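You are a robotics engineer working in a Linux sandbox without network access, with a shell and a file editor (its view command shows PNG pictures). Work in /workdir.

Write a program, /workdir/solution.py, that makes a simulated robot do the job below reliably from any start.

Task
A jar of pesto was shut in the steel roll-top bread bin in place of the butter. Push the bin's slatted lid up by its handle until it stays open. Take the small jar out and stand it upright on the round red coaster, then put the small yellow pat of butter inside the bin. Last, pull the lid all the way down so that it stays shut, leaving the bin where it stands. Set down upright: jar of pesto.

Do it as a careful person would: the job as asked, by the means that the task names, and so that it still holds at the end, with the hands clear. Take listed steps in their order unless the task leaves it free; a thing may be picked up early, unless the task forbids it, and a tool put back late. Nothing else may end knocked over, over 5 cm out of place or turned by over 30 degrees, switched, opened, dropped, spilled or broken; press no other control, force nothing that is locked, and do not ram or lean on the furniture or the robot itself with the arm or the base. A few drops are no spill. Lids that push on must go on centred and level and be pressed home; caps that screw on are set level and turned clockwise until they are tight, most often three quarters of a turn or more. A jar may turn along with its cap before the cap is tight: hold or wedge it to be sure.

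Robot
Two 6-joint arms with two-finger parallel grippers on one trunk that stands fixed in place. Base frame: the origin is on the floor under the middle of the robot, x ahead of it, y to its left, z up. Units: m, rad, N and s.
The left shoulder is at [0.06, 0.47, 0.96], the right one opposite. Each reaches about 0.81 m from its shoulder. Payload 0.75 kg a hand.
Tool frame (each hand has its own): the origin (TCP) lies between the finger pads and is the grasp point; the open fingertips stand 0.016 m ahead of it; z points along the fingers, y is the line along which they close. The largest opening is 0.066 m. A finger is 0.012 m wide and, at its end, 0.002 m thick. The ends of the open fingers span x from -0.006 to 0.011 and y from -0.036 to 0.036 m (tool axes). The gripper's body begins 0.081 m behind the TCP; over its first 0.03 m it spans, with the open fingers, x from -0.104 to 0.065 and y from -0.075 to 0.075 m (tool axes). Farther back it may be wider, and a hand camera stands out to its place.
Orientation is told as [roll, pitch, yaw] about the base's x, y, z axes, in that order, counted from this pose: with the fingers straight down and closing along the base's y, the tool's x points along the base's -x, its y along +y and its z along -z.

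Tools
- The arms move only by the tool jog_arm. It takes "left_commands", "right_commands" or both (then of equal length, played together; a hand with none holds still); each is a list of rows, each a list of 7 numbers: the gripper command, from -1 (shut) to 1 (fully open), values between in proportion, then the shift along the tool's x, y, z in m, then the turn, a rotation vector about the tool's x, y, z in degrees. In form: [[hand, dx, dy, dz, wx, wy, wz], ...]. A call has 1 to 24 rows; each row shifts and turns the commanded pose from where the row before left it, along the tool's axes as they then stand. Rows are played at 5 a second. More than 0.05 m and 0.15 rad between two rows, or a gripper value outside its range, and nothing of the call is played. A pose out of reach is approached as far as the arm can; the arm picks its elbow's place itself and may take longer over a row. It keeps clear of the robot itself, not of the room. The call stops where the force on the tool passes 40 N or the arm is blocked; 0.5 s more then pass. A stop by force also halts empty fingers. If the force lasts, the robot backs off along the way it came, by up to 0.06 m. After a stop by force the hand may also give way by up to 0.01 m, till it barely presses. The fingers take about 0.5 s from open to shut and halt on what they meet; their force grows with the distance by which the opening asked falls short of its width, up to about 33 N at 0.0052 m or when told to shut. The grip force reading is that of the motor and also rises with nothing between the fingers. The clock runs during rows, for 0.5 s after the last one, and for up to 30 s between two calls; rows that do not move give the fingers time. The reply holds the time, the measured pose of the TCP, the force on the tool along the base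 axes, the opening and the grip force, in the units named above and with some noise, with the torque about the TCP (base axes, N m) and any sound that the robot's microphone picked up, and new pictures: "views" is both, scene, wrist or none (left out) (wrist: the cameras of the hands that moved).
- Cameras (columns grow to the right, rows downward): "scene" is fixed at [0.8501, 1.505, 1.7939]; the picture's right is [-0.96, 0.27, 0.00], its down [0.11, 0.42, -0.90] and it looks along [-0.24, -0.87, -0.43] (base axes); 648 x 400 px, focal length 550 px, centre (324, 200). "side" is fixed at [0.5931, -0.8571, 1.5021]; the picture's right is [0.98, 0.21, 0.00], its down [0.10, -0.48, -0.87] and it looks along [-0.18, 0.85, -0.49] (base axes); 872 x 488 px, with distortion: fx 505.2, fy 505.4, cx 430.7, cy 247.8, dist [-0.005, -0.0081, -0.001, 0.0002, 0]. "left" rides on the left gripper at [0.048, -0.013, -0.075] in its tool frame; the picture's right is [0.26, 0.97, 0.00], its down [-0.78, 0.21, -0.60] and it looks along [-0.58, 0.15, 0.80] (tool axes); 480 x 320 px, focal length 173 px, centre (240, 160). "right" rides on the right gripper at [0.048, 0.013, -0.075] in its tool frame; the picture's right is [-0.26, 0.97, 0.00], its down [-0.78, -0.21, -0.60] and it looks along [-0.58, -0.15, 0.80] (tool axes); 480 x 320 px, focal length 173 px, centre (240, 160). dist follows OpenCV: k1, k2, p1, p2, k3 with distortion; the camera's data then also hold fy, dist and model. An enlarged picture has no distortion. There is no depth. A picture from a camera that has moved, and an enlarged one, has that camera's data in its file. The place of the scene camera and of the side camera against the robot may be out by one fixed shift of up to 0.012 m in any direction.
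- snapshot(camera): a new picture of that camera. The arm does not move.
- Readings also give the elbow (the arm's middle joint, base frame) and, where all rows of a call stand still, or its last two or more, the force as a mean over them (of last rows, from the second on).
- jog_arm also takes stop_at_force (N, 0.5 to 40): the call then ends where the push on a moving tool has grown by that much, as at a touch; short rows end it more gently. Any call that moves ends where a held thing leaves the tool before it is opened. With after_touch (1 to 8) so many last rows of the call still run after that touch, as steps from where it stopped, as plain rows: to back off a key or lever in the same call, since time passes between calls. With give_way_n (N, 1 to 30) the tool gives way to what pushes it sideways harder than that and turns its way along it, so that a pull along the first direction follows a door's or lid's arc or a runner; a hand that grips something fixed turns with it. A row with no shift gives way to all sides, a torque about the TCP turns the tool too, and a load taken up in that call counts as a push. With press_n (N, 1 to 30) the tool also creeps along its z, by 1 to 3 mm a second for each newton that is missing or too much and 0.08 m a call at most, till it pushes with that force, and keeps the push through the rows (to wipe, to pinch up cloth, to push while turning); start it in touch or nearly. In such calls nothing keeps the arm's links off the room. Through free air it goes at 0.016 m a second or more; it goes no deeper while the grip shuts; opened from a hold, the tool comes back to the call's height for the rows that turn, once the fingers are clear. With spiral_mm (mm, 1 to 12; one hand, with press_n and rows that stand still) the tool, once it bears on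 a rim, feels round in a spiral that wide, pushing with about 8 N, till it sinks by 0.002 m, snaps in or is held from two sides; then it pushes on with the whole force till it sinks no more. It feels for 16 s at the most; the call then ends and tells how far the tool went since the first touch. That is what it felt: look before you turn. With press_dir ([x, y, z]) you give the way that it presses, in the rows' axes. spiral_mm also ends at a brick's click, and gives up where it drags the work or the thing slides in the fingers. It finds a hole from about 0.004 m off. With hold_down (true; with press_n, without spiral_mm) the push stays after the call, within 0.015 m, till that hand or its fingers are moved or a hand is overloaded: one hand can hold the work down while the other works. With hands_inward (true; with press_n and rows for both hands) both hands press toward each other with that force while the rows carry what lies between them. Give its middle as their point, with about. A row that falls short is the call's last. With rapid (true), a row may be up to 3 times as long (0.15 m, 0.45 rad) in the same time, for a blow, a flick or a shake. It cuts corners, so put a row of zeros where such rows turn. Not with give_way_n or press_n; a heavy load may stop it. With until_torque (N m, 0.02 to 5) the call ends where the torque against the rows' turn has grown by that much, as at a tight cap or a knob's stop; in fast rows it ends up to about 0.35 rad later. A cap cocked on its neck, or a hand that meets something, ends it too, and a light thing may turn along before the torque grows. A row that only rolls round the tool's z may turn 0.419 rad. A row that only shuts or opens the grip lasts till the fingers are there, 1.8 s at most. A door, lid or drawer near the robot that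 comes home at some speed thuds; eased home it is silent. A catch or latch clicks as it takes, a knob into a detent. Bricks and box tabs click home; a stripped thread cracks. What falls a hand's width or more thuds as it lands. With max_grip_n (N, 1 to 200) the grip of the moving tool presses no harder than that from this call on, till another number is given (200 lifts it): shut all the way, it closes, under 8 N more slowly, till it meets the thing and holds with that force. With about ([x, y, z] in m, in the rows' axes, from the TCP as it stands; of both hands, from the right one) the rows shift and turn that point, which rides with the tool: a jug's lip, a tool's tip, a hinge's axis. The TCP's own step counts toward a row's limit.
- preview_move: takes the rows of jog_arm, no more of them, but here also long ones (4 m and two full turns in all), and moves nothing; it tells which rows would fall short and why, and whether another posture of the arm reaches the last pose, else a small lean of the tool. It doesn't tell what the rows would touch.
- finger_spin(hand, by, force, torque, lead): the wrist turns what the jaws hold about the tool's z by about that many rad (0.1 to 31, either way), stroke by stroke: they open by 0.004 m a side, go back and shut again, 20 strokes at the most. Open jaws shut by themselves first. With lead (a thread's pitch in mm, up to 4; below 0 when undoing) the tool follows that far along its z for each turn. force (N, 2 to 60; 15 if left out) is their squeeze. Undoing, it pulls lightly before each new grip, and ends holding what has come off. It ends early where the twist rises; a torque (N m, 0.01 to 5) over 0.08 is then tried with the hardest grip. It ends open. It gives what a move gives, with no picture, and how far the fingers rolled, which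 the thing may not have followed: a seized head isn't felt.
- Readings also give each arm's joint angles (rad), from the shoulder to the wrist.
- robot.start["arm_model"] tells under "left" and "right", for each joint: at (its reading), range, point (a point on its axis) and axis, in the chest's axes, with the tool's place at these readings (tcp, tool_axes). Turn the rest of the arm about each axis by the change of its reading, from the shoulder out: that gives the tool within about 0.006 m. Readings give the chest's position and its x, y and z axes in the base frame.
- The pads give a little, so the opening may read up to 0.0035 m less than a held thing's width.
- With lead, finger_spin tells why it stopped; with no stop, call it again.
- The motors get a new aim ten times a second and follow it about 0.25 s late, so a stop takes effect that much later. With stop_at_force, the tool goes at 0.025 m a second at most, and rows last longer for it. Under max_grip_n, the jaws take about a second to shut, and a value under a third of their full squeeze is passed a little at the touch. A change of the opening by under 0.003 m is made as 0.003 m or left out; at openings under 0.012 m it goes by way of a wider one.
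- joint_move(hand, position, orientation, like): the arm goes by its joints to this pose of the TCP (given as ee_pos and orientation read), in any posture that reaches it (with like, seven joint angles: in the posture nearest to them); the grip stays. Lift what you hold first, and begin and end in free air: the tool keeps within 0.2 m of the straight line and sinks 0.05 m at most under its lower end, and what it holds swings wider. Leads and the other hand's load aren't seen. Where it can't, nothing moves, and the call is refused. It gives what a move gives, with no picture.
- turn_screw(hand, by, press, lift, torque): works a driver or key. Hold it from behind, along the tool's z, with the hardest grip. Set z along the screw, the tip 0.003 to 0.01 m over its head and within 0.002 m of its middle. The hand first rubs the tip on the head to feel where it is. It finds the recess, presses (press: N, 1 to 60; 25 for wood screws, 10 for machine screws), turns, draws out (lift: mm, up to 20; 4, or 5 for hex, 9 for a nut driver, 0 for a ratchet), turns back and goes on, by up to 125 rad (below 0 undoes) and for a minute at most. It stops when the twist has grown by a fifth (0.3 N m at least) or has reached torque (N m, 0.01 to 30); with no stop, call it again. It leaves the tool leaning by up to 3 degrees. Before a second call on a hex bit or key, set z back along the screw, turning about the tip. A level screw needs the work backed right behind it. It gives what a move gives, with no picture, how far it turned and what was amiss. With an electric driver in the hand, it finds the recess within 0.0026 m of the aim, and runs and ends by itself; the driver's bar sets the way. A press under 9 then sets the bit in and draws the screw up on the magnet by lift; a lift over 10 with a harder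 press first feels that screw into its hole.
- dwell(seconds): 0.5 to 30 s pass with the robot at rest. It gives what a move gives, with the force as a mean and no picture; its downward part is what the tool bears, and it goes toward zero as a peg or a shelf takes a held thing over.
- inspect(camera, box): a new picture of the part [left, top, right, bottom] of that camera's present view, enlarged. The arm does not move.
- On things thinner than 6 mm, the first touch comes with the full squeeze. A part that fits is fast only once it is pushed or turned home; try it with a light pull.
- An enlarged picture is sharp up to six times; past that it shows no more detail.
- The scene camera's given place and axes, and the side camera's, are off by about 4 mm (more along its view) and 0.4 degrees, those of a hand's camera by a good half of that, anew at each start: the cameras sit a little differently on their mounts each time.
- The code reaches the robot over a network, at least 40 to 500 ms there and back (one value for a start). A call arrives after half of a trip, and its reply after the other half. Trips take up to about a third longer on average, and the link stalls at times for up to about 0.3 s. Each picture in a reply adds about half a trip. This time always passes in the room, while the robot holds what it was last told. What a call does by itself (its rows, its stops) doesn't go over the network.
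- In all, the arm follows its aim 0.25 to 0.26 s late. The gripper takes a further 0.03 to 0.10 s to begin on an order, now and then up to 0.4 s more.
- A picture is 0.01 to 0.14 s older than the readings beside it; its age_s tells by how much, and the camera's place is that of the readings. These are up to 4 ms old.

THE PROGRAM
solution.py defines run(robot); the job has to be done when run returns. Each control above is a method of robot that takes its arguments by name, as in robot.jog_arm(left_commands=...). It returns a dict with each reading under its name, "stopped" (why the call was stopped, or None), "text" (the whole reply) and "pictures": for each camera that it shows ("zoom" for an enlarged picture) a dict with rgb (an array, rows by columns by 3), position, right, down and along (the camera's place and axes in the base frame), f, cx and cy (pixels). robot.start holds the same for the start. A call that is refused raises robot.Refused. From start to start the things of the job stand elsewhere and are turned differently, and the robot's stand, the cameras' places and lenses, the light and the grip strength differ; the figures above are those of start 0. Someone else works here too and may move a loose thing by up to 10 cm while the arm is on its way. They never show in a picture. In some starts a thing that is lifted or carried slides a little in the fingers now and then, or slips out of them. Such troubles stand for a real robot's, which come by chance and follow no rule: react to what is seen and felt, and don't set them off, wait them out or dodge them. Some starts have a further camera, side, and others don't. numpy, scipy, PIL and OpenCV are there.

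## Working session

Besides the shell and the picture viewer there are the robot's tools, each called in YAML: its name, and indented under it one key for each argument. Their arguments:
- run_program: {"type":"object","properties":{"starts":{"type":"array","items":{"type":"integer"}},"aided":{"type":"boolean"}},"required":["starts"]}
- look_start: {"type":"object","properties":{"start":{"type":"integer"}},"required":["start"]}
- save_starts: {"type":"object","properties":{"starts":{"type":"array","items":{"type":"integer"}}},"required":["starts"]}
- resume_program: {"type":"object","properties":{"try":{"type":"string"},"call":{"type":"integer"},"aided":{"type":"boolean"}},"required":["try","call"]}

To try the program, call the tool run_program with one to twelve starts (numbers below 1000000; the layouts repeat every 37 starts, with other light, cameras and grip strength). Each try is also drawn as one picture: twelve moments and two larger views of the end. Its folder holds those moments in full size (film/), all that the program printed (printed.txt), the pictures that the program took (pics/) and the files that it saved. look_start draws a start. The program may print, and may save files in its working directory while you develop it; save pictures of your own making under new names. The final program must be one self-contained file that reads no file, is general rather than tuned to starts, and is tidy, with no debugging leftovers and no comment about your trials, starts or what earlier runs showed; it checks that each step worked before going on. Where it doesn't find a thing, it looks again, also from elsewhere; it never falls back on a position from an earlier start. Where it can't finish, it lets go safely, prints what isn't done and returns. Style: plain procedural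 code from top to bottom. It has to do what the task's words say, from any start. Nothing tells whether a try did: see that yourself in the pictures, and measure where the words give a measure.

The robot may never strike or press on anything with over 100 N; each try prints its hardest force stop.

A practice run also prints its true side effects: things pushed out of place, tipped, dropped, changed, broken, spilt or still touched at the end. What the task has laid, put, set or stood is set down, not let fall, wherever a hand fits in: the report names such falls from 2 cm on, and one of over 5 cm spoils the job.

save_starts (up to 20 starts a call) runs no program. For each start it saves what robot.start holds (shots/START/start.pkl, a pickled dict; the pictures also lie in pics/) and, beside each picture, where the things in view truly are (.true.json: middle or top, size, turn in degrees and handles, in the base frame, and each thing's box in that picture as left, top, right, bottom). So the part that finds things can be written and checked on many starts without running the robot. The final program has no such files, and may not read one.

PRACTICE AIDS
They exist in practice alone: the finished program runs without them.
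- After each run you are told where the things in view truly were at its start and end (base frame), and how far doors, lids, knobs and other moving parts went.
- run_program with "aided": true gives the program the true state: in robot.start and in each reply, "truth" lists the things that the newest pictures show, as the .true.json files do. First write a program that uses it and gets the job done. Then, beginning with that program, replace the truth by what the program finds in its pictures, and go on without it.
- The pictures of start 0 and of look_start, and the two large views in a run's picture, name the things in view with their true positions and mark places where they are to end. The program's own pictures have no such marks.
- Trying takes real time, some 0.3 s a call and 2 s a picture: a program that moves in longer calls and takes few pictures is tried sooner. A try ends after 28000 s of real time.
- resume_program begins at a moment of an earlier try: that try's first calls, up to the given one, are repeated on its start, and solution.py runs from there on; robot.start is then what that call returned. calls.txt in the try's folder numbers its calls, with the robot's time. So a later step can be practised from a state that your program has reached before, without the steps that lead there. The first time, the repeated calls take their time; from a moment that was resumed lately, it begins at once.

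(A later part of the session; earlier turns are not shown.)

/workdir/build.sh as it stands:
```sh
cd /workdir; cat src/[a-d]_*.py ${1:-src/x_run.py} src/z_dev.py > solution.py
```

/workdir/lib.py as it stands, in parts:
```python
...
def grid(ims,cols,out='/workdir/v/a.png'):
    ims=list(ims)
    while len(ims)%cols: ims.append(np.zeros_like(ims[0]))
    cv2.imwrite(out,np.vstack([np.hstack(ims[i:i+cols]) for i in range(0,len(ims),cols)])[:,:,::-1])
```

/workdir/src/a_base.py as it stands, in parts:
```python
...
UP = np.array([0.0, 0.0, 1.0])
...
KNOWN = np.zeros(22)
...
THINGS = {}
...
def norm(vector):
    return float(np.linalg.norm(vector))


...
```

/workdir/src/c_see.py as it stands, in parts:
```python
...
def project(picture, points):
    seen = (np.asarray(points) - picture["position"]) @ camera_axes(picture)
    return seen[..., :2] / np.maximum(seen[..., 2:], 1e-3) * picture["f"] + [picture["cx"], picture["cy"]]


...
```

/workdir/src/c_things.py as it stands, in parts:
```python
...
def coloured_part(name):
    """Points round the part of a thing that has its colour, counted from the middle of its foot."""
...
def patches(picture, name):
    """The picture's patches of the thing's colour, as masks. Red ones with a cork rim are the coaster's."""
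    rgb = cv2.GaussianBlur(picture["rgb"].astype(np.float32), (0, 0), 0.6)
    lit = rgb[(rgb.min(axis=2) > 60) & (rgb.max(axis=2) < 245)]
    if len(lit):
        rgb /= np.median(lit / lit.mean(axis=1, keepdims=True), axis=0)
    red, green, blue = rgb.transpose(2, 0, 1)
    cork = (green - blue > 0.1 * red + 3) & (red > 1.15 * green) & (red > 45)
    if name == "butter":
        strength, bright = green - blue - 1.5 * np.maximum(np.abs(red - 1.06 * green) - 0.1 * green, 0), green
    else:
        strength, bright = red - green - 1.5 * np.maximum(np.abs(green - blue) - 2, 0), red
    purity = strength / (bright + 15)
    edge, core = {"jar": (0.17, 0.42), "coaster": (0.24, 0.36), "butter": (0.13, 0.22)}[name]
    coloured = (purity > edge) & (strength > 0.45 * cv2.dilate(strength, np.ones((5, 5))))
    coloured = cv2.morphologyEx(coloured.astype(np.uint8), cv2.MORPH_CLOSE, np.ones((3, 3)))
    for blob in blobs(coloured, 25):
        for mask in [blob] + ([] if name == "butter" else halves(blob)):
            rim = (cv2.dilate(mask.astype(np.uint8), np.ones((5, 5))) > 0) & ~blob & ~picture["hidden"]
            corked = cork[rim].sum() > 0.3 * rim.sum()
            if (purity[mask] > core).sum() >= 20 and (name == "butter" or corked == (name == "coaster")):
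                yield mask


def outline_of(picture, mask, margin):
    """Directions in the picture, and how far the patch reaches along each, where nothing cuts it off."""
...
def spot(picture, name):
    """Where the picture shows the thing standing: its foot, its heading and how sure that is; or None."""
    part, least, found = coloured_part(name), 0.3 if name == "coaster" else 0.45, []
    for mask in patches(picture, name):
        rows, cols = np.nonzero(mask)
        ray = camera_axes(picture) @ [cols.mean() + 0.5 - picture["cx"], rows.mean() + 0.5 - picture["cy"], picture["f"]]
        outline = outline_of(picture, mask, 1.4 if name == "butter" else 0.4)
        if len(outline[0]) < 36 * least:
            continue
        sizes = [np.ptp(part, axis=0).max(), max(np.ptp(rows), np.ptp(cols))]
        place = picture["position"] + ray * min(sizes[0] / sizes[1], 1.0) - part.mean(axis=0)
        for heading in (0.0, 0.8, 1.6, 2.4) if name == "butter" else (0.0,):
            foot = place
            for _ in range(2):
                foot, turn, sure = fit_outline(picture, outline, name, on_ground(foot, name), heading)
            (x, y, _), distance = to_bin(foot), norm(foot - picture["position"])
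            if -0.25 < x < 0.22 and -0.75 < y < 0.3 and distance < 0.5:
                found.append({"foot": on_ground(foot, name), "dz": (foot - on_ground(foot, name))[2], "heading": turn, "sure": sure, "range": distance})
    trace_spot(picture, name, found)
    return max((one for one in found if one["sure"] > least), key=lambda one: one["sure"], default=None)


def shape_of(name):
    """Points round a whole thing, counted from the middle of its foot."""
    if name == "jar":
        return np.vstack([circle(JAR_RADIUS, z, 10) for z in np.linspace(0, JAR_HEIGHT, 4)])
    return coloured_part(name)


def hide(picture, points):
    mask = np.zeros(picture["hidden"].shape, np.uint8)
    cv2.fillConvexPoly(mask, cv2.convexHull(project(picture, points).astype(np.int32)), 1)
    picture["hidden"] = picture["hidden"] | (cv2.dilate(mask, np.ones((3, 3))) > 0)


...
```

```bash
cd /workdir && cat src/c_see.py; cat c19.py; cat c15.py; cat lib.py; ls runs | tail -30
```

```text
# ---------------------------------------------------------------- pictures

def straightened(picture):
    if picture.get("dist") is None:
        return picture
    lens = np.array([[picture["f"], 0, picture["cx"]], [0, picture.get("fy", picture["f"]), picture["cy"]], [0, 0, 1]])
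    plain = lens.copy()
    plain[1, 1] = picture["f"]
    return dict(picture, rgb=cv2.undistort(picture["rgb"], lens, np.array(picture["dist"], float), None, plain), dist=None)


def camera_axes(picture):
    return np.array([picture["right"], picture["down"], picture["along"]]).T


def project(picture, points):
    seen = (np.asarray(points) - picture["position"]) @ camera_axes(picture)
    return seen[..., :2] / np.maximum(seen[..., 2:], 1e-3) * picture["f"] + [picture["cx"], picture["cy"]]


def fixed_picture(robot, camera):
    return straightened(robot.snapshot(camera=camera)["pictures"][camera])


def hand_picture(robot, hand):
    """A picture from a hand's camera, with the camera's place corrected like the tool's."""
    picture = dict(note(robot.snapshot(camera=hand))["pictures"][hand])
    (read_point, read_axes), (point, axes) = ARM[hand]["read"], true_pose(hand)
    picture["position"] = point + axes @ (read_axes.T @ (picture["position"] - read_point) + KNOWN[LENS[hand]])
    for axis in ("right", "down", "along"):
        picture[axis] = axes @ read_axes.T @ picture[axis]
    picture["hidden"] = finger_mask(picture, hand)
    return picture


def finger_lines(opening, side):
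    """Three edges of one finger's outline, in tool axes: along its pad, along its back and across its end."""
    lines = np.array([[[-2.1, 0.4, 12], [-18.8, 4.8, -35]], [[8.5, 4.4, 12], [16.2, 20.2, -25]], [[-2, 0.3, 13.9], [4, 0, 15.6]]])
    return (lines / 1000 + [0, opening / 2, 0]) * [1, side, 1]


def finger_mask(picture, hand):
    point, axes = true_pose(hand)
    mask = np.zeros(picture["rgb"].shape[:2], np.uint8)
    for side in (-1, 1):
        ends = project(picture, finger_lines(ARM[hand]["opening"], side) @ axes.T + point)
        corners = np.vstack([*ends, ends[:2, 0] + 8 * (ends[:2, 1] - ends[:2, 0])])
        cv2.fillConvexPoly(mask, cv2.convexHull(corners.astype(np.int32)), 1)
    return cv2.dilate(mask, np.ones((7, 7), np.uint8)) > 0


def edge_fields(rgb, widths, hidden=None):
    """For each width, 16 maps (one per direction) that are high within that many pixels of such an edge."""
    grey = cv2.GaussianBlur(np.sqrt(rgb.astype(np.float32).mean(axis=2) + 8), (0, 0), 0.8)
    gx, gy = 100 * cv2.Sobel(grey, cv2.CV_32F, 1, 0), 100 * cv2.Sobel(grey, cv2.CV_32F, 0, 1)
    low = max(35.0, 1.3 * np.percentile(np.hypot(gx, gy), 35))
    edges = cv2.Canny(gx.astype(np.int16), gy.astype(np.int16), low, 2 * low, L2gradient=True) > 0
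    if hidden is not None:
        edges &= ~hidden
    across = np.arctan2(cv2.GaussianBlur(2 * gx * gy, (0, 0), 1.5), cv2.GaussianBlur(gx * gx - gy * gy, (0, 0), 1.5)) / 2
    distances = []
    for k in range(16):
        along = np.abs((across - k * np.pi / 16) % np.pi - np.pi / 2) < 0.19
        distances.append(np.minimum(cv2.distanceTransform((~(edges & along)).astype(np.uint8), cv2.DIST_L2, 3), 100))
    fields = {}
    for width in set(widths):
        size = int(8 * width + 15) | 1
        near = np.exp(-0.5 * (np.array(distances) / width) ** 2)
        field = np.array([one - 0.8 * cv2.blur(one, (size, size)) for one in near], np.float32)
        if hidden is not None:
            field[:, hidden] = 0.1
        field[:, [0, -1], :] = field[:, :, [0, -1]] = 0.05
        fields[width] = field
    return [fields[width] for width in widths]


def edge_points(lines, spacing):
    """Points and directions along lines given as (from, to, weight)."""
    points, ways = [], []
    for first, last, weight in lines:
        first, last = np.asarray(first), np.asarray(last)
        count = max(1, round(norm(last - first) * weight / spacing))
        points.append(first + np.outer((np.arange(count) + 0.5) / count, last - first))
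        ways.append(np.tile(last - first, (count, 1)))
    return np.vstack(points).T.astype(np.float32), np.vstack(ways).T.astype(np.float32)


def edge_match(picture, field, model, turns, origins):
    """How well a model's edges lie on the picture's, for each of many poses."""
    camera = camera_axes(picture)
    turns = (camera.T @ turns).astype(np.float32)
    origins = ((origins - picture["position"]) @ camera).astype(np.float32)
    scores = []
    for i in range(0, len(turns), 1000):
        seen, way = turns[i:i + 1000] @ model[0] + origins[i:i + 1000, :, None], turns[i:i + 1000] @ model[1]
        depth = np.maximum(seen[:, 2], 1e-3)
        x, y = seen[:, 0] / depth, seen[:, 1] / depth
        direction = np.round(np.arctan2(way[:, 1] - y * way[:, 2], way[:, 0] - x * way[:, 2]) * (16 / np.pi))
        column = np.clip(x * picture["f"] + picture["cx"], 0, field.shape[2] - 1).astype(int)
        row = np.clip(y * picture["f"] + picture["cy"], 0, field.shape[1] - 1).astype(int)
        scores.append(field[direction.astype(int) % 16, row, column].mean(axis=1))
    return np.concatenate(scores)


def edge_offsets(picture, spots, across, reach):
    """How far from each spot the nearest strong edge or thin line lies, looking `across`; NaN where none does."""
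    steps, sideways = np.arange(-reach - 2, reach + 2.1, 0.5), np.arange(-3, 4)
    grid = (spots[:, None, None] - 0.5 + across[:, None, None] * steps[:, None, None]
            + (across[:, ::-1] * [1, -1])[:, None, None] * sideways[:, None])
    tone = np.where(picture["hidden"], np.nan, np.sqrt(picture["rgb"].mean(axis=2) + 8))
    profile = map_coordinates(tone, [grid[..., 1], grid[..., 0]], order=1, cval=np.nan).mean(axis=2)
    energy = gaussian_filter1d(np.nan_to_num(profile[:, 2:] - profile[:, :-2]) ** 2, 2.2, axis=1)
    peak = np.argmax((energy * np.exp(-0.5 * (steps[1:-1] / reach) ** 2))[:, 1:-1], axis=1)
    before, top, after = (energy[np.arange(len(peak)), peak + k] for k in range(3))
    offsets = steps[peak + 2] + 0.25 * np.clip((before - after) / np.minimum(before - 2 * top + after, -1e-9), -2, 2)
    return np.where(np.isfinite(profile).all(axis=1) & (top > 0.01) & (np.abs(offsets) < reach), offsets, np.nan)


def settle(picture, pixels, guess, reaches, weight):
    """Refine a guess, given in standard deviations, till the edge points that pixels() gives lie on edges."""
    unit = np.eye(len(guess))
    for reach in reaches:
        spots = pixels(guess, 0.0)
        across = (pixels(guess, 0.01) - spots)[:, ::-1] * [1, -1]
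        across /= np.linalg.norm(across, axis=1, keepdims=True) + 1e-9
        offsets = edge_offsets(picture, spots, across, reach)
        slopes = np.array([((pixels(guess + 0.01 * change, 0.0) - spots) * across).sum(axis=1) for change in unit]) / 0.01
        weighted = slopes * np.nan_to_num(weight / (1 + (4 * offsets / reach) ** 2))
        left_over = np.linalg.inv(unit + weighted @ slopes.T)
        guess = guess + left_over @ (weighted @ np.nan_to_num(offsets) - guess)
    trace_fit(picture, pixels(guess, 0.0), offsets)
    return guess, left_over, int((np.abs(offsets) < 1).sum())


def sight_on_fingers(robot, hand):
    """Find how the hand's camera sits on its mount from where it sees the open fingers."""
    picture = hand_picture(robot, hand)
    picture.update(rgb=np.minimum(picture["rgb"], 70), hidden=False)
    point, axes = true_pose(hand)
    points, ways = edge_points([(*line, 1) for side in (-1, 1) for line in finger_lines(ARM[hand]["opening"], side)], 0.003)

    def pixels(guess, along):
        return project(picture, ((points + along * ways).T - 0.002 * guess) @ axes.T + point)

    guess, _, matched = settle(picture, pixels, np.zeros(3), (20, 16, 12, 9, 6, 4, 3, 3), 1.0)
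    trace("fingers", hand, np.round(guess * 2, 1), matched, points.shape[1])
    if matched > 0.6 * points.shape[1]:
        KNOWN[LENS[hand]] += 0.002 * guess
        DOUBT[LENS[hand], LENS[hand]] = np.eye(3) * 0.0007 ** 2


# ---------------------------------------------------------------- seeing the bin

def lid_lines(eye, angle):
    """The edges of the lid and its handle that show from `eye`, in the bin's frame."""
    eye = with_lid(eye, -angle)
    half = np.array([0, 0.186, 0])
    outward = np.cross(np.diff(SEAMS, axis=0), [0, 1, 0])
    sight = (eye - SEAMS[:8]) * [1, 0, 1]
    facing = (sight * outward).sum(axis=1) / np.linalg.norm(sight, axis=1) / np.linalg.norm(outward, axis=1)
    shows = facing > 0.15 if angle < 0.5 else facing < -0.15
    seams = SEAMS if angle < 0.5 else SEAMS * 0.98
    lines = [(seams[i] - half, seams[i] + half, 1) for i in range(9) if shows[min(i, 7)] and shows[max(i - 1, 0)]]
    lines += [(seams[i] + s * half, seams[i + 1] + s * half, 3) for i in range(8) for s in (-1, 1)
              if shows[i] or eye[1] * s > 0.25]
    if facing[0] > -0.1:
        for first, last in (([0, -0.038, 0], [0, 0.038, 0]), ([0.008, -0.05, 0], [0.02, -0.05, 0]),
                            ([0.008, 0.05, 0], [0.02, 0.05, 0])):
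            first, last = BAR + first, BAR + last
            flank = np.cross(last - first, eye - first)
            lines += [(first + s * flank / norm(flank), last + s * flank / norm(flank), 2) for s in (-0.0045, 0.0045)]
    return [(with_lid(first, angle), with_lid(last, angle), weight) for first, last, weight in lines]


def body_lines(eye, angle):
    """The edges of the bin's body that show from `eye`, in the bin's frame."""
    lines = [([-0.116, -0.18, 0], [-0.116, 0.18, 0], 0.5)]
    if angle >= 0.5:
        lines += [([x, -0.18, z], [x, 0.18, z], 1) for x, z in ((-0.116, 0.0065), (0.014, 0.123))]
        for y in (-0.181, 0.181):
            rim = [[-0.115 * np.cos(arc), y, 0.0105 + 0.114 * np.sin(arc)] for arc in np.linspace(0, 1.4, 9)]
            lines += [(first, last, 2) for first, last in zip(rim, rim[1:])]
    elif eye[2] > 0.127 + 0.3 * abs(eye[0]):
        lines += [([x, -0.18, 0.125], [x, 0.18, 0.125], 1) for x in (0.014, 0.112)]
        lines += [([0.01, y, 0.125], [0.112, y, 0.125], 2) for y in (-0.185, 0.185)]
    for y in (-0.185, 0.185):
        if eye[1] * np.sign(y) > 0.3:
            lines += [([0.112, y, 0], [0.112, y, 0.125], 1), ([-0.116, y, 0], [0.112, y, 0], 1)]
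    return lines


def bin_in_fixed_picture(picture):
    """The shut bin's origin and heading as one fixed camera sees it, and how well that fits."""
    ahead = np.array([0.58, 0.0, COUNTER])
    eye = picture["position"] - ahead
    model = edge_points(lid_lines(eye, 0.0) + body_lines(eye, 0.0), 0.025)
    widths = np.maximum(np.array([5, 5, 4, 3, 3, 2, 2, 2]) / 1000 * picture["f"] / norm(eye), 1.0)

    def score(guesses, field):
        return edge_match(picture, field, model, rot(guesses * UP), ahead + guesses * [1, 1, 0])

    best, fit = search(score, np.array([0.18, 0.45, 0.45]), edge_fields(picture["rgb"], widths), 60000)
    return best + ahead * [1, 1, 0], fit


def find_bin(robot):
    """Find the shut bin with the fixed cameras, trusting each most across its line of sight."""
    pictures = [fixed_picture(robot, camera) for camera in ("scene", "side") if camera in robot.start["pictures"]]
    found = [(*bin_in_fixed_picture(picture), picture["position"]) for picture in pictures]
    best = max(found, key=lambda one: one[1])[0]
    found = [(pose, eye) for pose, fit, eye in found if fit > 0.22 and norm((pose - best)[:2]) < 0.06]
    if not found:
        return False
    trust = []
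    for pose, eye in found:
        sight = np.r_[pose[:2], COUNTER] - eye
        across = np.eye(3) - np.outer(sight, sight) / (sight @ sight)
        across[2, :] = across[:, 2] = 0
        trust.append(across / 0.012 ** 2 + np.diag([0, 0, 1 / 0.025 ** 2]))
    DOUBT[:4, :] = DOUBT[:, :4] = 0
    DOUBT[:3, :3] = np.linalg.inv(sum(trust))
    KNOWN[:4] = *DOUBT[:3, :3] @ sum(t @ pose for t, (pose, _) in zip(trust, found)), 0.0
    trace("bin", np.round(KNOWN[:3], 3), len(found))
    return True


def doubt_bin(shift, lid):
    """Allow for the bin having slid, and its lid having turned, by about so much."""
    DOUBT[:4, :4] += np.diag([shift, shift, 4 * shift, lid]) ** 2


def view_effect(hand, eye):
    """How a change of KNOWN shifts and turns the hand's camera against the bin, and turns the lid."""
    effect = np.zeros((7, len(KNOWN)))
    q = true_joints(hand)
    point, axes = forward(hand, q)
    for k, change in enumerate(1e-5 * np.eye(6)):
        moved_point, moved_axes = forward(hand, q + change)
        turn = rotvec(moved_axes @ axes.T)
        effect[:6, JOINTS[hand].start + k] = np.r_[moved_point - point + np.cross(turn, eye - point), turn] / 1e-5
    effect[:3, LENS[hand]] = axes
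    effect[:2, :2] = -np.eye(2)
    effect[:6, 2] = -np.r_[np.cross(UP, eye - bin_pose()[0]), UP]
    effect[6, LID] = 1
    return effect


def sight_on_bin(robot, hand):
    """Improve KNOWN from a picture of the bin by this hand's camera. False if the bin doesn't show in it."""
    picture = hand_picture(robot, hand)
    eye, (origin, axes) = picture["position"], bin_pose()
    effect = view_effect(hand, eye)
    doubt = effect @ DOUBT @ effect.T + np.diag([0.0007] * 3 + [0.005] * 3 + [0.002]) ** 2
    scale = np.linalg.cholesky(doubt)
    models = [edge_points(lines(to_bin(eye), KNOWN[LID]), 0.015) for lines in (body_lines, lid_lines)]
    counts = [points.shape[1] for points, _ in models]

    def poses(guesses):
        errors = guesses @ scale.T
        back = rot(-errors[:, 3:6])
        turns, origins = back @ axes, eye + np.einsum("nij,nj->ni", back, origin - eye - errors[:, :3])
        lids = turns @ rot(np.outer(errors[:, 6], [0, 1, 0]))
        return (turns, origins), (lids, origins + (turns - lids) @ HINGE)

    def score(guesses, field):
        fits = [edge_match(picture, field, model, *pose) for model, pose in zip(models, poses(guesses))]
        return np.average(fits, axis=0, weights=counts) - 0.002 * (guesses ** 2).sum(axis=1)

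    def pixels(guess, along):
        return np.vstack([project(picture, (points + along * ways).T @ turns[0].T + origins[0])
                          for (points, ways), (turns, origins) in zip(models, poses(guess[None]))])

    fields = edge_fields(picture["rgb"], [4, 3, 3, 2.5, 2, 2, 1.5, 1.5], picture["hidden"])
    guess, fit = search(score, np.full(7, 2.7), fields, 40000)
    guess, left_over, matched = settle(picture, pixels, guess, (4, 4, 3, 3, 2.5, 2.5), 0.4)
    trace("sight", hand, "fit %.2f matched %d of %d, %.1f sigma" % (fit, matched, sum(counts), norm(guess)))
    if fit < 0.2 or matched < 40 or norm(guess) > 6:
        return False
    gain = DOUBT @ effect.T @ np.linalg.inv(scale).T
    KNOWN[:] += gain @ guess
    DOUBT[:] -= gain @ (np.eye(7) - left_over) @ gain.T
    trace_known(hand)
    return True


# statistics of spot() on cached looks
from lib import *
D=pickle.load(open('looks.pkl','rb')); rows={'jar':[],'coaster':[],'butter':[]}
verbose=len(sys.argv)>1
import solution as S
for d in D:
    KNOWN[:]=d['known']; THINGS.clear(); THINGS.update(d['things']); p=dict(d['p'])
    for name in (("coaster",) if d['loaded'] else ("jar","butter","coaster")):
        if name not in d['tr']: continue
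        t=d['tr'][name]; u=project(p,t+[0,0,{'jar':.062,'coaster':.005,'butter':.007}[name]]); rg=norm(t-p['position'])
        inview=(t-p['position'])@np.array(p['along'])>0.02 and 5<u[0]<475 and 5<u[1]<315 and rg<0.45 and not d['p']['hidden'][int(u[1]),int(u[0])]
        f=spot(p,name)
        if name=='jar' and f: hide(p,shape_of(name)+f['foot'],*([1] if 'margin' in hide.__code__.co_varnames else []))
        on=name=='coaster' and 'jar' in d['tr'] and norm((d['tr']['jar']-t)[:2])<0.03
        e=None
        if f:
            w=(t-p['position'])[:2]; w/=norm(w); e=(f['foot']-t)[:2]*1000; e=np.array([e@w,e@[-w[1],w[0]]])
        if inview or f: rows[name].append((d['run'],d['i'],rg,inview,on,d['loaded'],f and f['sure'],e))
for n,R in rows.items():
    for lab,sel in (('near',lambda r:r[2]<0.2 and not r[4] and not r[5]),('far',lambda r:r[2]>=0.2 and not r[4] and not r[5]),('under',lambda r:r[4]),('loaded',lambda r:r[5])):
        Q=[r for r in R if sel(r)]
        if not Q: continue
        E=np.array([r[7] for r in Q if r[7] is not None and norm(r[7])<40]).reshape(-1,2)
        print(n,lab,'n',len(Q),'missed',sum(r[7] is None for r in Q),'wrong',sum(r[7] is not None and norm(r[7])>=40 for r in Q),'mean',np.round(E.mean(0),1),'sd',np.round(E.std(0),1),'max',np.round(np.abs(E).max(0),1) if len(E) else '','sure',np.round(np.percentile([r[6] for r in Q if r[6]] or [0],[5,50]),2))
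        if verbose:
            for r in Q:
                if r[7] is None or norm(r[7])>9: print('    ',r[0],r[1],'%.2f'%r[2],r[6] and round(r[6],2),None if r[7] is None else np.round(r[7]))
from lib import *
from truth import *
import time
def setup(i):
    T=truth(i); L=T['bread bin lid']; KNOWN[:]=0; KNOWN[:4]=*L['pivot'][:2],np.arctan2(-L['axis'][0],L['axis'][1]),np.radians(102)
    THINGS.clear()
    THINGS['coaster']=dict(foot=np.r_[T['cork coaster']['centre'][:2],COUNTER],heading=0)
    THINGS['butter']=dict(foot=np.r_[T['butter pat']['centre'][:2],COUNTER],heading=T['butter pat']['yaw'])
    THINGS['jar']=dict(foot=from_bin([-.048,-.07,.006]),heading=0)
def show(w,name):
    h=w['hand']; o=[]
    for (f,hd,pt),op in zip((w['take'],w['put']),('wide','loose')):
        body=hand_points(h,HOLD[name][op]); body=body[body[:,2]<-.02]
        P=[hold_pose(name,f,hd,pt,b) for b in (0,.03,.06)]
        o.append('%3.0f/%2.0f g%2.0f e%.2f'%(hd,pt,1000*min(gaps(p+body@A.T,name).min() for p,A in P),inverse(h,*P[0])[2]))
    return '%s %.1f %s > %s %s'%(h[0],min(w['cost'],999),o[0],o[1],np.round(to_bin(w['put'][0])[:2]*1000).astype(int) if name=='butter' or not w['last'] else '')
import lib
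def rt(h,a,b):
    P=[a]+route(h,a,b); pp=[between(x,y,np.linspace(0,1,20)) for x,y in zip(P,P[1:])]; p=np.vstack([x[0] for x in pp]); A=np.vstack([x[1] for x in pp])
    g=gaps(p[:,None]+body_of(h)@A.transpose(0,2,1)).min(1); q=inverse(h,p,A); v=(p[:,0]<counter_edge()+.01)[1:]@np.linalg.norm(np.diff(p,axis=0),axis=1)
    if g.min()<.005 or np.abs(q[:,3]).max()>2.8 or q[:,2].min()<.6: costs.append(99)
    return '[g%.0f w%.2f r%.1f e%.2f'%(1000*g.min(),q[:,4].min(),np.abs(q[:,3]).max(),q[:,2].min())+(' h%.0f v%.0f]'%(1000*(p[:,2].max()-COUNTER-.042),1000*v) if len(ARM[h]['load']) else ']')
def carry(robot,name,leg):
    h=leg['hand']; arm=ARM[h]; arm.update(opening=HOLD[name]['wide'],load=np.zeros((0,3))); f,hd,pt=leg['take']
    r1=rt(h,(SHOULDER[h]+[.24,0,.198],TOOL_DOWN),hold_pose(name,*leg['take'],APPROACH)) if name=='jar' else ''
    p,A=hold_pose(name,f,hd,pt); arm.update(opening=HOLD[name]['width'],load=(shape_of(name)@rot(np.radians(hd)*UP).T+f-p)@A); del THINGS[name]
    r2=rt(h,(p+LIFT*UP-.025*A[:,2],A),hold_pose(name,leg['put'][0]+HOVER*UP,*leg['put'][1:]))
    out.append(show(leg,name)+r1+r2); THINGS[name]=dict(foot=leg['put'][0],heading=leg['put'][1]); costs.append(leg['cost'])
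lib.carry=carry; lib.find=lambda *a:THINGS
def job():
    for n in('jar',) if moved=='jar' else ('jar','butter'):
        out.append('|')
        for k in range(4):
            if is_in_place(n,THINGS): break
            if n=='jar' and not is_in_place('butter',THINGS): make_way(None)
            leg=next_leg(n,THINGS[n],*goal_of(n)); carry(None,n,leg)
            if leg['cost']>WORST: return
def free(name,f):
    x,y,_=to_bin(f); r={'jar':.026,'butter':.02,'coaster':.046}[name]
    if name=='jar': ok=-.116+r<x<.11-r and abs(y)<.176-r
    else: ok=y<-.187-r and f[0]>min(from_bin([[-.129,-.186,0],[-.129,.186,0]])[:,0])+r and x<.17-r
    return ok and all(norm((f-o['foot'])[:2])>r+{'jar':.026,'butter':.02,'coaster':.046}[k] for k,o in THINGS.items() if k!=name)
if __name__=='__main__':
  moved=sys.argv[1]; rng=np.random.default_rng(int(sys.argv[2]))
  for i in map(int,sys.argv[3:]):
    setup(i); t=time.time(); out=[]; costs=[]
    if moved in THINGS:
        for k in range(1000):
            a=rng.uniform(0,6.283) if i%4==0 else rng.uniform(-2.3,-.7); f=THINGS[moved]['foot']+rng.uniform(.05,.1)*np.array([np.cos(a),np.sin(a),0])
            if free(moved,f): THINGS[moved]['foot']=f; break
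        out+=[moved,np.round(to_bin(THINGS[moved]['foot'])[:2]*1000).astype(int)]
    job()
    print('%2d'%i,'BAD' if max(costs)>WORST else 'ok ',*out,'%.1fs'%(time.time()-t),flush=True)
import glob,pickle,sys
src=''.join(open(f).read() for f in sorted(glob.glob('/workdir/src/[a-d]_*.py')))
exec(src)
def trace(*a): pass
def trace_fit(*a): pass
def trace_picture(*a): pass
def trace_known(*a): pass
def trace_route(*a): pass
def trace_spot(*a): pass
def trace_look(*a): pass
def trace_grip(*a): pass
def logged(run):
    """hand pictures of a run, corrected as the program had them: (index, hand, picture, truth dict)"""
    L=pickle.load(open(f'/workdir/runs/{run}/log.pkl','rb')); T={}
    for i,(m,k,r,st) in enumerate(L):
        for t in r.get('truth') or []: T[t['name']]=t
        if m=='snapshot' and k['camera'] in ARM:
            for h in ARM: ARM[h].update(st[0][h])
            KNOWN[:]=st[1]; DOUBT[:]=st[2]; THINGS.clear(); THINGS.update(st[3])
            class R:
                def snapshot(s,camera,r=r): return r
            yield i,k['camera'],R(),dict(T)
def grid(ims,cols,out='/workdir/v/a.png'):
    ims=list(ims)
    while len(ims)%cols: ims.append(np.zeros_like(ims[0]))
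    cv2.imwrite(out,np.vstack([np.hstack(ims[i:i+cols]) for i in range(0,len(ims),cols)])[:,:,::-1])
007_start0
007_start36
007_start37
008_start2
009_start0
009_start20
009_start7
010_start1
010_start13
010_start29
011_start13
011_start4
012_start1
012_start17
012_start29
012_start3
012_start32
012_start36
013_start40
013_start42
013_start45
013_start46
013_start48
013_start49
013_start51
013_start54
013_start56
013_start60
013_start66
013_start73
```

```bash
cd /workdir && python3 - <<'E'
import re
p='src/c_things.py'; s=open(p).read()
s=s.replace('''    """The picture's patches of the thing's colour, as masks. Red ones with a cork rim are the coaster's."""''','''    """Masks of the patches of the thing's colour, and whether each is whole. Red ones with a cork rim are the coaster's."""''')
s=s.replace("                yield mask\n","                yield mask, mask is blob\n")
s=s.replace("    for mask in patches(picture, name):","    for mask, whole in patches(picture, name):")
s=s.replace('''"heading": turn, "sure": sure, "range": distance})''','''"heading": turn, "sure": sure - 0.08 * (not whole), "range": distance})''')
open(p,'w').write(s)
E
export OMP_NUM_THREADS=1; sh build.sh; timeout 560 python3 c19.py v
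```

```text
jar near n 43 missed 2 wrong 0 mean [3.4 2. ] sd [3.1 2.6] max [15.7  7.5] sure [0.81 0.87]
     012_start36 45 0.14 0.6 [16.  7.]
     013_start54 71 0.17 None None
     013_start56 66 0.15 None None
jar far n 192 missed 7 wrong 0 mean [-1.2  1.1] sd [3.8 2.1] max [18.1  7.5] sure [0.53 0.9 ]
     011_start4 48 0.34 0.9 [13. -0.]
     011_start4 51 0.26 0.88 [18. -0.]
     011_start4 62 0.35 None None
     012_start17 28 0.44 None None
     012_start17 137 0.39 None None
     012_start29 69 0.24 0.87 [6. 8.]
     012_start32 59 0.39 0.94 [-10.   4.]
     012_start32 69 0.34 0.88 [-10.   2.]
     012_start32 98 0.29 None None
     012_start32 121 0.39 0.89 [-10.   5.]
     012_start32 131 0.34 0.85 [-10.   2.]
     013_start60 51 0.26 None None
     013_start60 119 0.34 None None
     013_start66 51 0.31 None None
     013_start66 54 0.24 0.82 [8. 5.]
coaster near n 2 missed 0 wrong 0 mean [ 4.7 -1.7] sd [0.7 0.2] max [5.4 1.9] sure [0.68 0.68]
coaster far n 106 missed 15 wrong 0 mean [ 1.7 -0.1] sd [3.1 2.3] max [14.2  5.4] sure [0.36 0.61]
     011_start13 38 0.24 None None
     011_start4 33 0.33 None None
     012_start17 47 0.45 0.38 [14.  2.]
     012_start17 68 0.35 None None
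     013_start45 34 0.33 None None
     013_start45 49 0.33 None None
     013_start48 37 0.35 None None
     013_start48 41 0.24 None None
     013_start48 51 0.36 0.46 [9. 4.]
     013_start49 41 0.30 None None
     013_start51 41 0.35 None None
     013_start56 33 0.37 None None
     013_start56 35 0.36 None None
     013_start56 45 0.36 None None
     013_start60 33 0.32 None None
     013_start60 35 0.32 None None
     013_start60 119 0.37 None None
coaster under n 146 missed 7 wrong 1 mean [-0.2  1.2] sd [5.4 2.5] max [29.9  8.4] sure [0.33 0.58]
     012_start1 85 0.31 None None
     012_start1 96 0.39 None None
     012_start17 137 0.39 None None
     012_start17 148 0.47 0.48 [15.  3.]
     012_start29 54 0.24 0.44 [11.  4.]
     012_start29 69 0.24 0.52 [10.  5.]
     012_start29 83 0.24 0.44 [9. 4.]
     012_start32 63 0.25 None None
     012_start32 69 0.35 0.36 [-8.  3.]
     012_start32 78 0.40 0.48 [30.  4.]
     012_start32 98 0.30 None None
     012_start32 109 0.37 None None
     012_start32 125 0.25 None None
     012_start32 131 0.35 0.36 [-9.  3.]
     012_start32 140 0.26 0.33 [-30. -43.]
     013_start56 66 0.16 0.42 [17. -6.]
     013_start66 54 0.24 0.4 [30. -1.]
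     013_start73 91 0.17 0.46 [9. 8.]
     013_start73 93 0.16 0.44 [8. 8.]
butter near n 37 missed 0 wrong 0 mean [3.6 2.7] sd [4.  3.8] max [11.4 11. ] sure [0.91 0.94]
     011_start13 70 0.15 0.95 [11.  4.]
     012_start1 58 0.16 0.93 [-2.  9.]
     012_start1 69 0.16 0.94 [-3.  9.]
     012_start29 69 0.16 0.95 [8. 5.]
     012_start29 83 0.16 0.95 [8. 4.]
     012_start29 98 0.16 0.94 [9. 4.]
     013_start42 65 0.16 0.93 [9. 8.]
     013_start46 51 0.15 0.96 [11.  2.]
     013_start51 73 0.16 0.94 [9. 6.]
     013_start66 54 0.16 0.91 [10.  4.]
     013_start73 109 0.16 0.91 [ 2. 11.]
butter far n 174 missed 11 wrong 0 mean [2.7 1.2] sd [4.5 2.5] max [15.8 10.6] sure [0.68 0.94]
     011_start13 32 0.39 None None
     011_start13 38 0.40 None None
     011_start13 52 0.40 0.94 [12.  4.]
     012_start17 45 0.41 None None
     012_start17 68 0.41 None None
     012_start17 151 0.45 0.6 [12.  4.]
     012_start17 152 0.45 0.68 [12.  3.]
     012_start32 157 0.32 None None
     012_start36 60 0.28 0.91 [9. 3.]
     012_start36 61 0.28 0.92 [9. 3.]
     012_start36 63 0.28 0.89 [10.  3.]
     012_start36 81 0.28 0.92 [9. 3.]
     012_start36 82 0.28 0.92 [9. 3.]
     013_start40 35 0.43 0.97 [11.  0.]
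     013_start40 49 0.44 None None
     013_start42 46 0.33 0.94 [8. 5.]
     013_start42 60 0.33 0.94 [9. 4.]
     013_start45 81 0.33 None None
     013_start46 28 0.36 0.96 [11.  3.]
     013_start46 48 0.25 0.93 [11. -1.]
     013_start48 41 0.43 0.47 [16. 11.]
     013_start49 41 0.40 None None
     013_start54 85 0.40 None None
     013_start56 50 0.33 0.93 [13. -2.]
     013_start56 81 0.39 None None
     013_start60 46 0.37 0.56 [9. 5.]
     013_start73 91 0.27 0.95 [ 3. 10.]
     013_start73 93 0.27 0.96 [ 3. 10.]
     013_start73 124 0.42 None None
```

```bash
cd /workdir && cat c21.py; export OMP_NUM_THREADS=1; python3 - <<'E'
import pickle,glob,numpy as np
for r in sorted(glob.glob('/workdir/runs/01[123]_*')):
    L=pickle.load(open(r+'/log.pkl','rb')); last={}; out=[]
    for i,(m,k,o,st) in enumerate(L):
        for t in o.get('truth') or []:
            n=t['name']
            if n in('cork coaster','butter pat','jar of pesto'):
                c=np.array(t['centre'])
                if n in last and np.linalg.norm(c-last[n])>0.02 and (n=='cork coaster' or np.linalg.norm(c-last[n])<0.11): out.append((n[:6],i,round(o.get('time_s') or 0),np.round((c-last[n])*1000).astype(int).tolist()))
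                last[n]=c
    print(r[-12:],out)
E
```

```text
from lib import *
import lib
D=pickle.load(open('looks.pkl','rb')); ims=[]
want=[(a.split(':')[0],int(a.split(':')[1])) for a in sys.argv[1:]]
F=[]
lib.trace_spot=lambda p,n,f:F.append((n,[round(float(x['sure']),2) for x in f]))
for d in D:
    if (d['run'][-2:],d['i']) not in want: continue
    KNOWN[:]=d['known']; THINGS.clear(); THINGS.update(d['things']); p=dict(d['p']); F.clear()
    u=project(p,d['tr']['jar']+.05*UP); c0,r0=np.clip(u,0,[479,319]).astype(int); h=48; k=3
    im=cv2.resize((255*(np.pad(p['rgb'],((h,h),(h,h),(0,0)))[r0:r0+2*h,c0:c0+2*h]/255.)**.8).astype(np.uint8),None,fx=k,fy=k,interpolation=cv2.INTER_NEAREST)
    def draw(m,c):
        cs,_=cv2.findContours(cv2.resize(np.pad(m,h)[r0:r0+2*h,c0:c0+2*h].astype(np.uint8),None,fx=k,fy=k,interpolation=cv2.INTER_NEAREST),cv2.RETR_LIST,cv2.CHAIN_APPROX_NONE)
        cv2.drawContours(im,cs,-1,c,1)
    n_=[]
    for m in patches(p,'jar'):
        draw(m,(0,255,0)); n_.append(len(outline_of(p,m,0)[0]))
    j=spot(p,'jar')
    print(d['run'],d['i'],F,n_)
    cv2.putText(im,f"{d['run']} {d['i']}",(2,12),0,.45,(255,255,0)); ims.append(im)
grid(ims,4)
/011_start13 [('jar of', 30, 84, [9, -67, 0]), ('jar of', 43, 124, [-52, 54, 6]), ('jar of', 44, 126, [3, 0, -23]), ('jar of', 59, 174, [2, 1, -23])]
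s/011_start4 [('jar of', 40, 98, [1, 0, -24])]
s/012_start1 [('jar of', 40, 109, [2, 1, -24]), ('butter', 58, 147, [-43, -60, 0]), ('butter', 72, 180, [0, 0, 20]), ('butter', 89, 229, [31, 45, 0])]
/012_start17 [('jar of', 42, 109, [-23, -66, 0]), ('jar of', 73, 182, [-19, 60, 1]), ('jar of', 75, 185, [1, -4, -22]), ('butter', 141, 332, [34, 45, 0])]
/012_start29 [('jar of', 42, 101, [0, 3, -23]), ('butter', 123, 274, [46, 38, 1]), ('butter', 124, 276, [2, 1, -20])]
s/012_start3 [('jar of', 38, 102, [-62, -42, -18]), ('jar of', 58, 152, [2, 3, -21]), ('butter', 90, 228, [30, 35, 2])]
/012_start32 [('jar of', 44, 117, [3, 3, -22]), ('butter', 102, 251, [34, 38, 3]), ('butter', 103, 253, [5, -1, -21]), ('butter', 145, 347, [36, -27, -13]), ('jar of', 164, 402, [1, 1, -22])]
/012_start36 [('butter', 39, 96, [1, 0, -21]), ('jar of', 43, 107, [-16, -34, 0]), ('jar of', 55, 133, [2, 0, -24]), ('jar of', 76, 170, [4, -1, -23]), ('butter', 90, 196, [-2, -2, 20])]
/013_start40 [('jar of', 44, 114, [1, 0, -22]), ('butter', 75, 195, [-1, 1, 21]), ('butter', 76, 198, [34, 37, 0]), ('butter', 77, 200, [2, -2, -21])]
/013_start42 [('jar of', 37, 95, [-44, -8, 6]), ('jar of', 38, 97, [3, -1, -21]), ('jar of', 55, 136, [0, 0, -23])]
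/013_start45 [('jar of', 38, 102, [-45, -3, 7]), ('jar of', 39, 104, [1, -2, -23]), ('jar of', 56, 148, [2, 0, -21])]
/013_start46 [('jar of', 41, 99, [2, -1, -22]), ('butter', 55, 123, [-2, 0, 20]), ('butter', 58, 134, [2, 1, -21])]
/013_start48 [('jar of', 33, 95, [-17, -80, 0]), ('jar of', 45, 125, [-25, 69, 4]), ('jar of', 46, 127, [1, -1, -20]), ('butter', 74, 194, [0, 0, 22])]
/013_start49 [('jar of', 33, 86, [35, -69, 0]), ('jar of', 46, 125, [-55, 9, 26]), ('jar of', 50, 135, [30, -91, 40]), ('jar of', 51, 136, [-31, -27, 31]), ('jar of', 53, 138, [8, -1, -63]), ('jar of', 56, 142, [-1, -1, -48]), ('jar of', 71, 182, [92, -45, 14]), ('cork c', 71, 182, [16, -19, 0]), ('jar of', 73, 185, [3, 0, -21]), ('jar of', 88, 222, [15, -31, -1]), ('butter', 104, 251, [-1, 0, 21])]
/013_start51 [('jar of', 33, 82, [53, -63, 0]), ('jar of', 46, 117, [2, -3, -21]), ('jar of', 63, 160, [2, 0, -22]), ('butter', 79, 196, [2, 0, -21])]
/013_start54 [('butter', 32, 82, [-21, -55, 0]), ('jar of', 44, 113, [-40, -10, 6]), ('jar of', 45, 115, [1, -2, -21]), ('butter', 74, 182, [-1, -1, 20])]
/013_start56 [('jar of', 40, 115, [2, -1, -24]), ('jar of', 56, 159, [1, -1, -23])]
/013_start60 [('jar of', 41, 105, [0, 0, -20]), ('jar of', 63, 150, [88, -9, -11]), ('cork c', 63, 150, [31, -18, 0]), ('jar of', 67, 156, [-88, -2, 0]), ('cork c', 67, 156, [-85, 6, 1])]
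/013_start66 [('jar of', 43, 119, [2, 0, -24]), ('butter', 73, 205, [0, 1, 20]), ('butter', 74, 210, [38, 37, 3]), ('butter', 75, 212, [3, 0, -23])]
/013_start73 [('butter', 40, 97, [3, -2, -22]), ('jar of', 58, 136, [1, 0, -20]), ('jar of', 97, 204, [10, 13, 17]), ('jar of', 99, 207, [4, 0, -25])]
```

```bash
cd /workdir && cat > c22.py <<'E'
from lib import *
import lib
D=pickle.load(open('looks.pkl','rb')); ims=[]
want=[(a.split(':')[0],int(a.split(':')[1])) for a in sys.argv[1:]]
F=[]
lib.trace_spot=lambda p,n,f:F.append((n,[round(float(x['sure']),2) for x in f]))
for d in D:
    if (d['run'][-2:],d['i']) not in want: continue
    KNOWN[:]=d['known']; THINGS.clear(); THINGS.update(d['things']); p=dict(d['p']); F.clear()
    u=project(p,d['tr']['coaster']+.02*UP); c0,r0=np.clip(u,0,[479,319]).astype(int); h=70; k=2
    im=cv2.resize((255*(np.pad(p['rgb'],((h,h),(h,h),(0,0)))[r0:r0+2*h,c0:c0+2*h]/255.)**.8).astype(np.uint8),None,fx=k,fy=k,interpolation=cv2.INTER_NEAREST)
    def draw(m,c):
        cs,_=cv2.findContours(cv2.resize(np.pad(m,h)[r0:r0+2*h,c0:c0+2*h].astype(np.uint8),None,fx=k,fy=k,interpolation=cv2.INTER_NEAREST),cv2.RETR_LIST,cv2.CHAIN_APPROX_NONE)
        cv2.drawContours(im,cs,-1,c,1)
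    j=spot(p,'jar')
    if j: hide(p,shape_of('jar')+j['foot'])
    draw(p['hidden'],(0,80,255))
    n_=[]
    for m,w in patches(p,'coaster'):
        draw(m,(0,255,0)); n_.append(len(outline_of(p,m,0)[0]))
    c=spot(p,'coaster')
    if c: cv2.polylines(im,[((project(p,coloured_part('coaster')+c['foot'])-[c0-h,r0-h])*k).astype(np.int32)],True,(255,255,0),1)
    print(d['run'],d['i'],F,n_,c and round(c['dz']*1000))
    cv2.putText(im,f"{d['run']} {d['i']}",(2,12),0,.45,(255,255,0)); ims.append(im)
grid(ims,4)
E
OMP_NUM_THREADS=1 python3 c22.py 66:54 32:140 32:78 56:66 32:63 32:125 29:54 73:91
```

```text
012_start29 54 [('jar', [0.89, 0.81]), ('coaster', [0.44, 0.36])] [16, 16] 0
012_start32 63 [('jar', [0.37, 0.88]), ('coaster', [])] [4, 8, 4] None
012_start32 78 [('jar', []), ('coaster', [0.48])] [18] 0
012_start32 125 [('jar', [0.4, 0.86]), ('coaster', [0.15])] [4, 8, 14] None
012_start32 140 [('jar', [0.25]), ('coaster', [0.33])] [18] 0
013_start56 66 [('jar', []), ('coaster', [0.42, 0.33])] [19, 18, 36] 0
013_start66 54 [('jar', [0.82]), ('coaster', [0.4])] [15] 0
013_start73 91 [('jar', [0.96, 0.68, -0.48, 0.21]), ('coaster', [0.46, 0.38])] [19, 19, 0, 20, 21] 1
```

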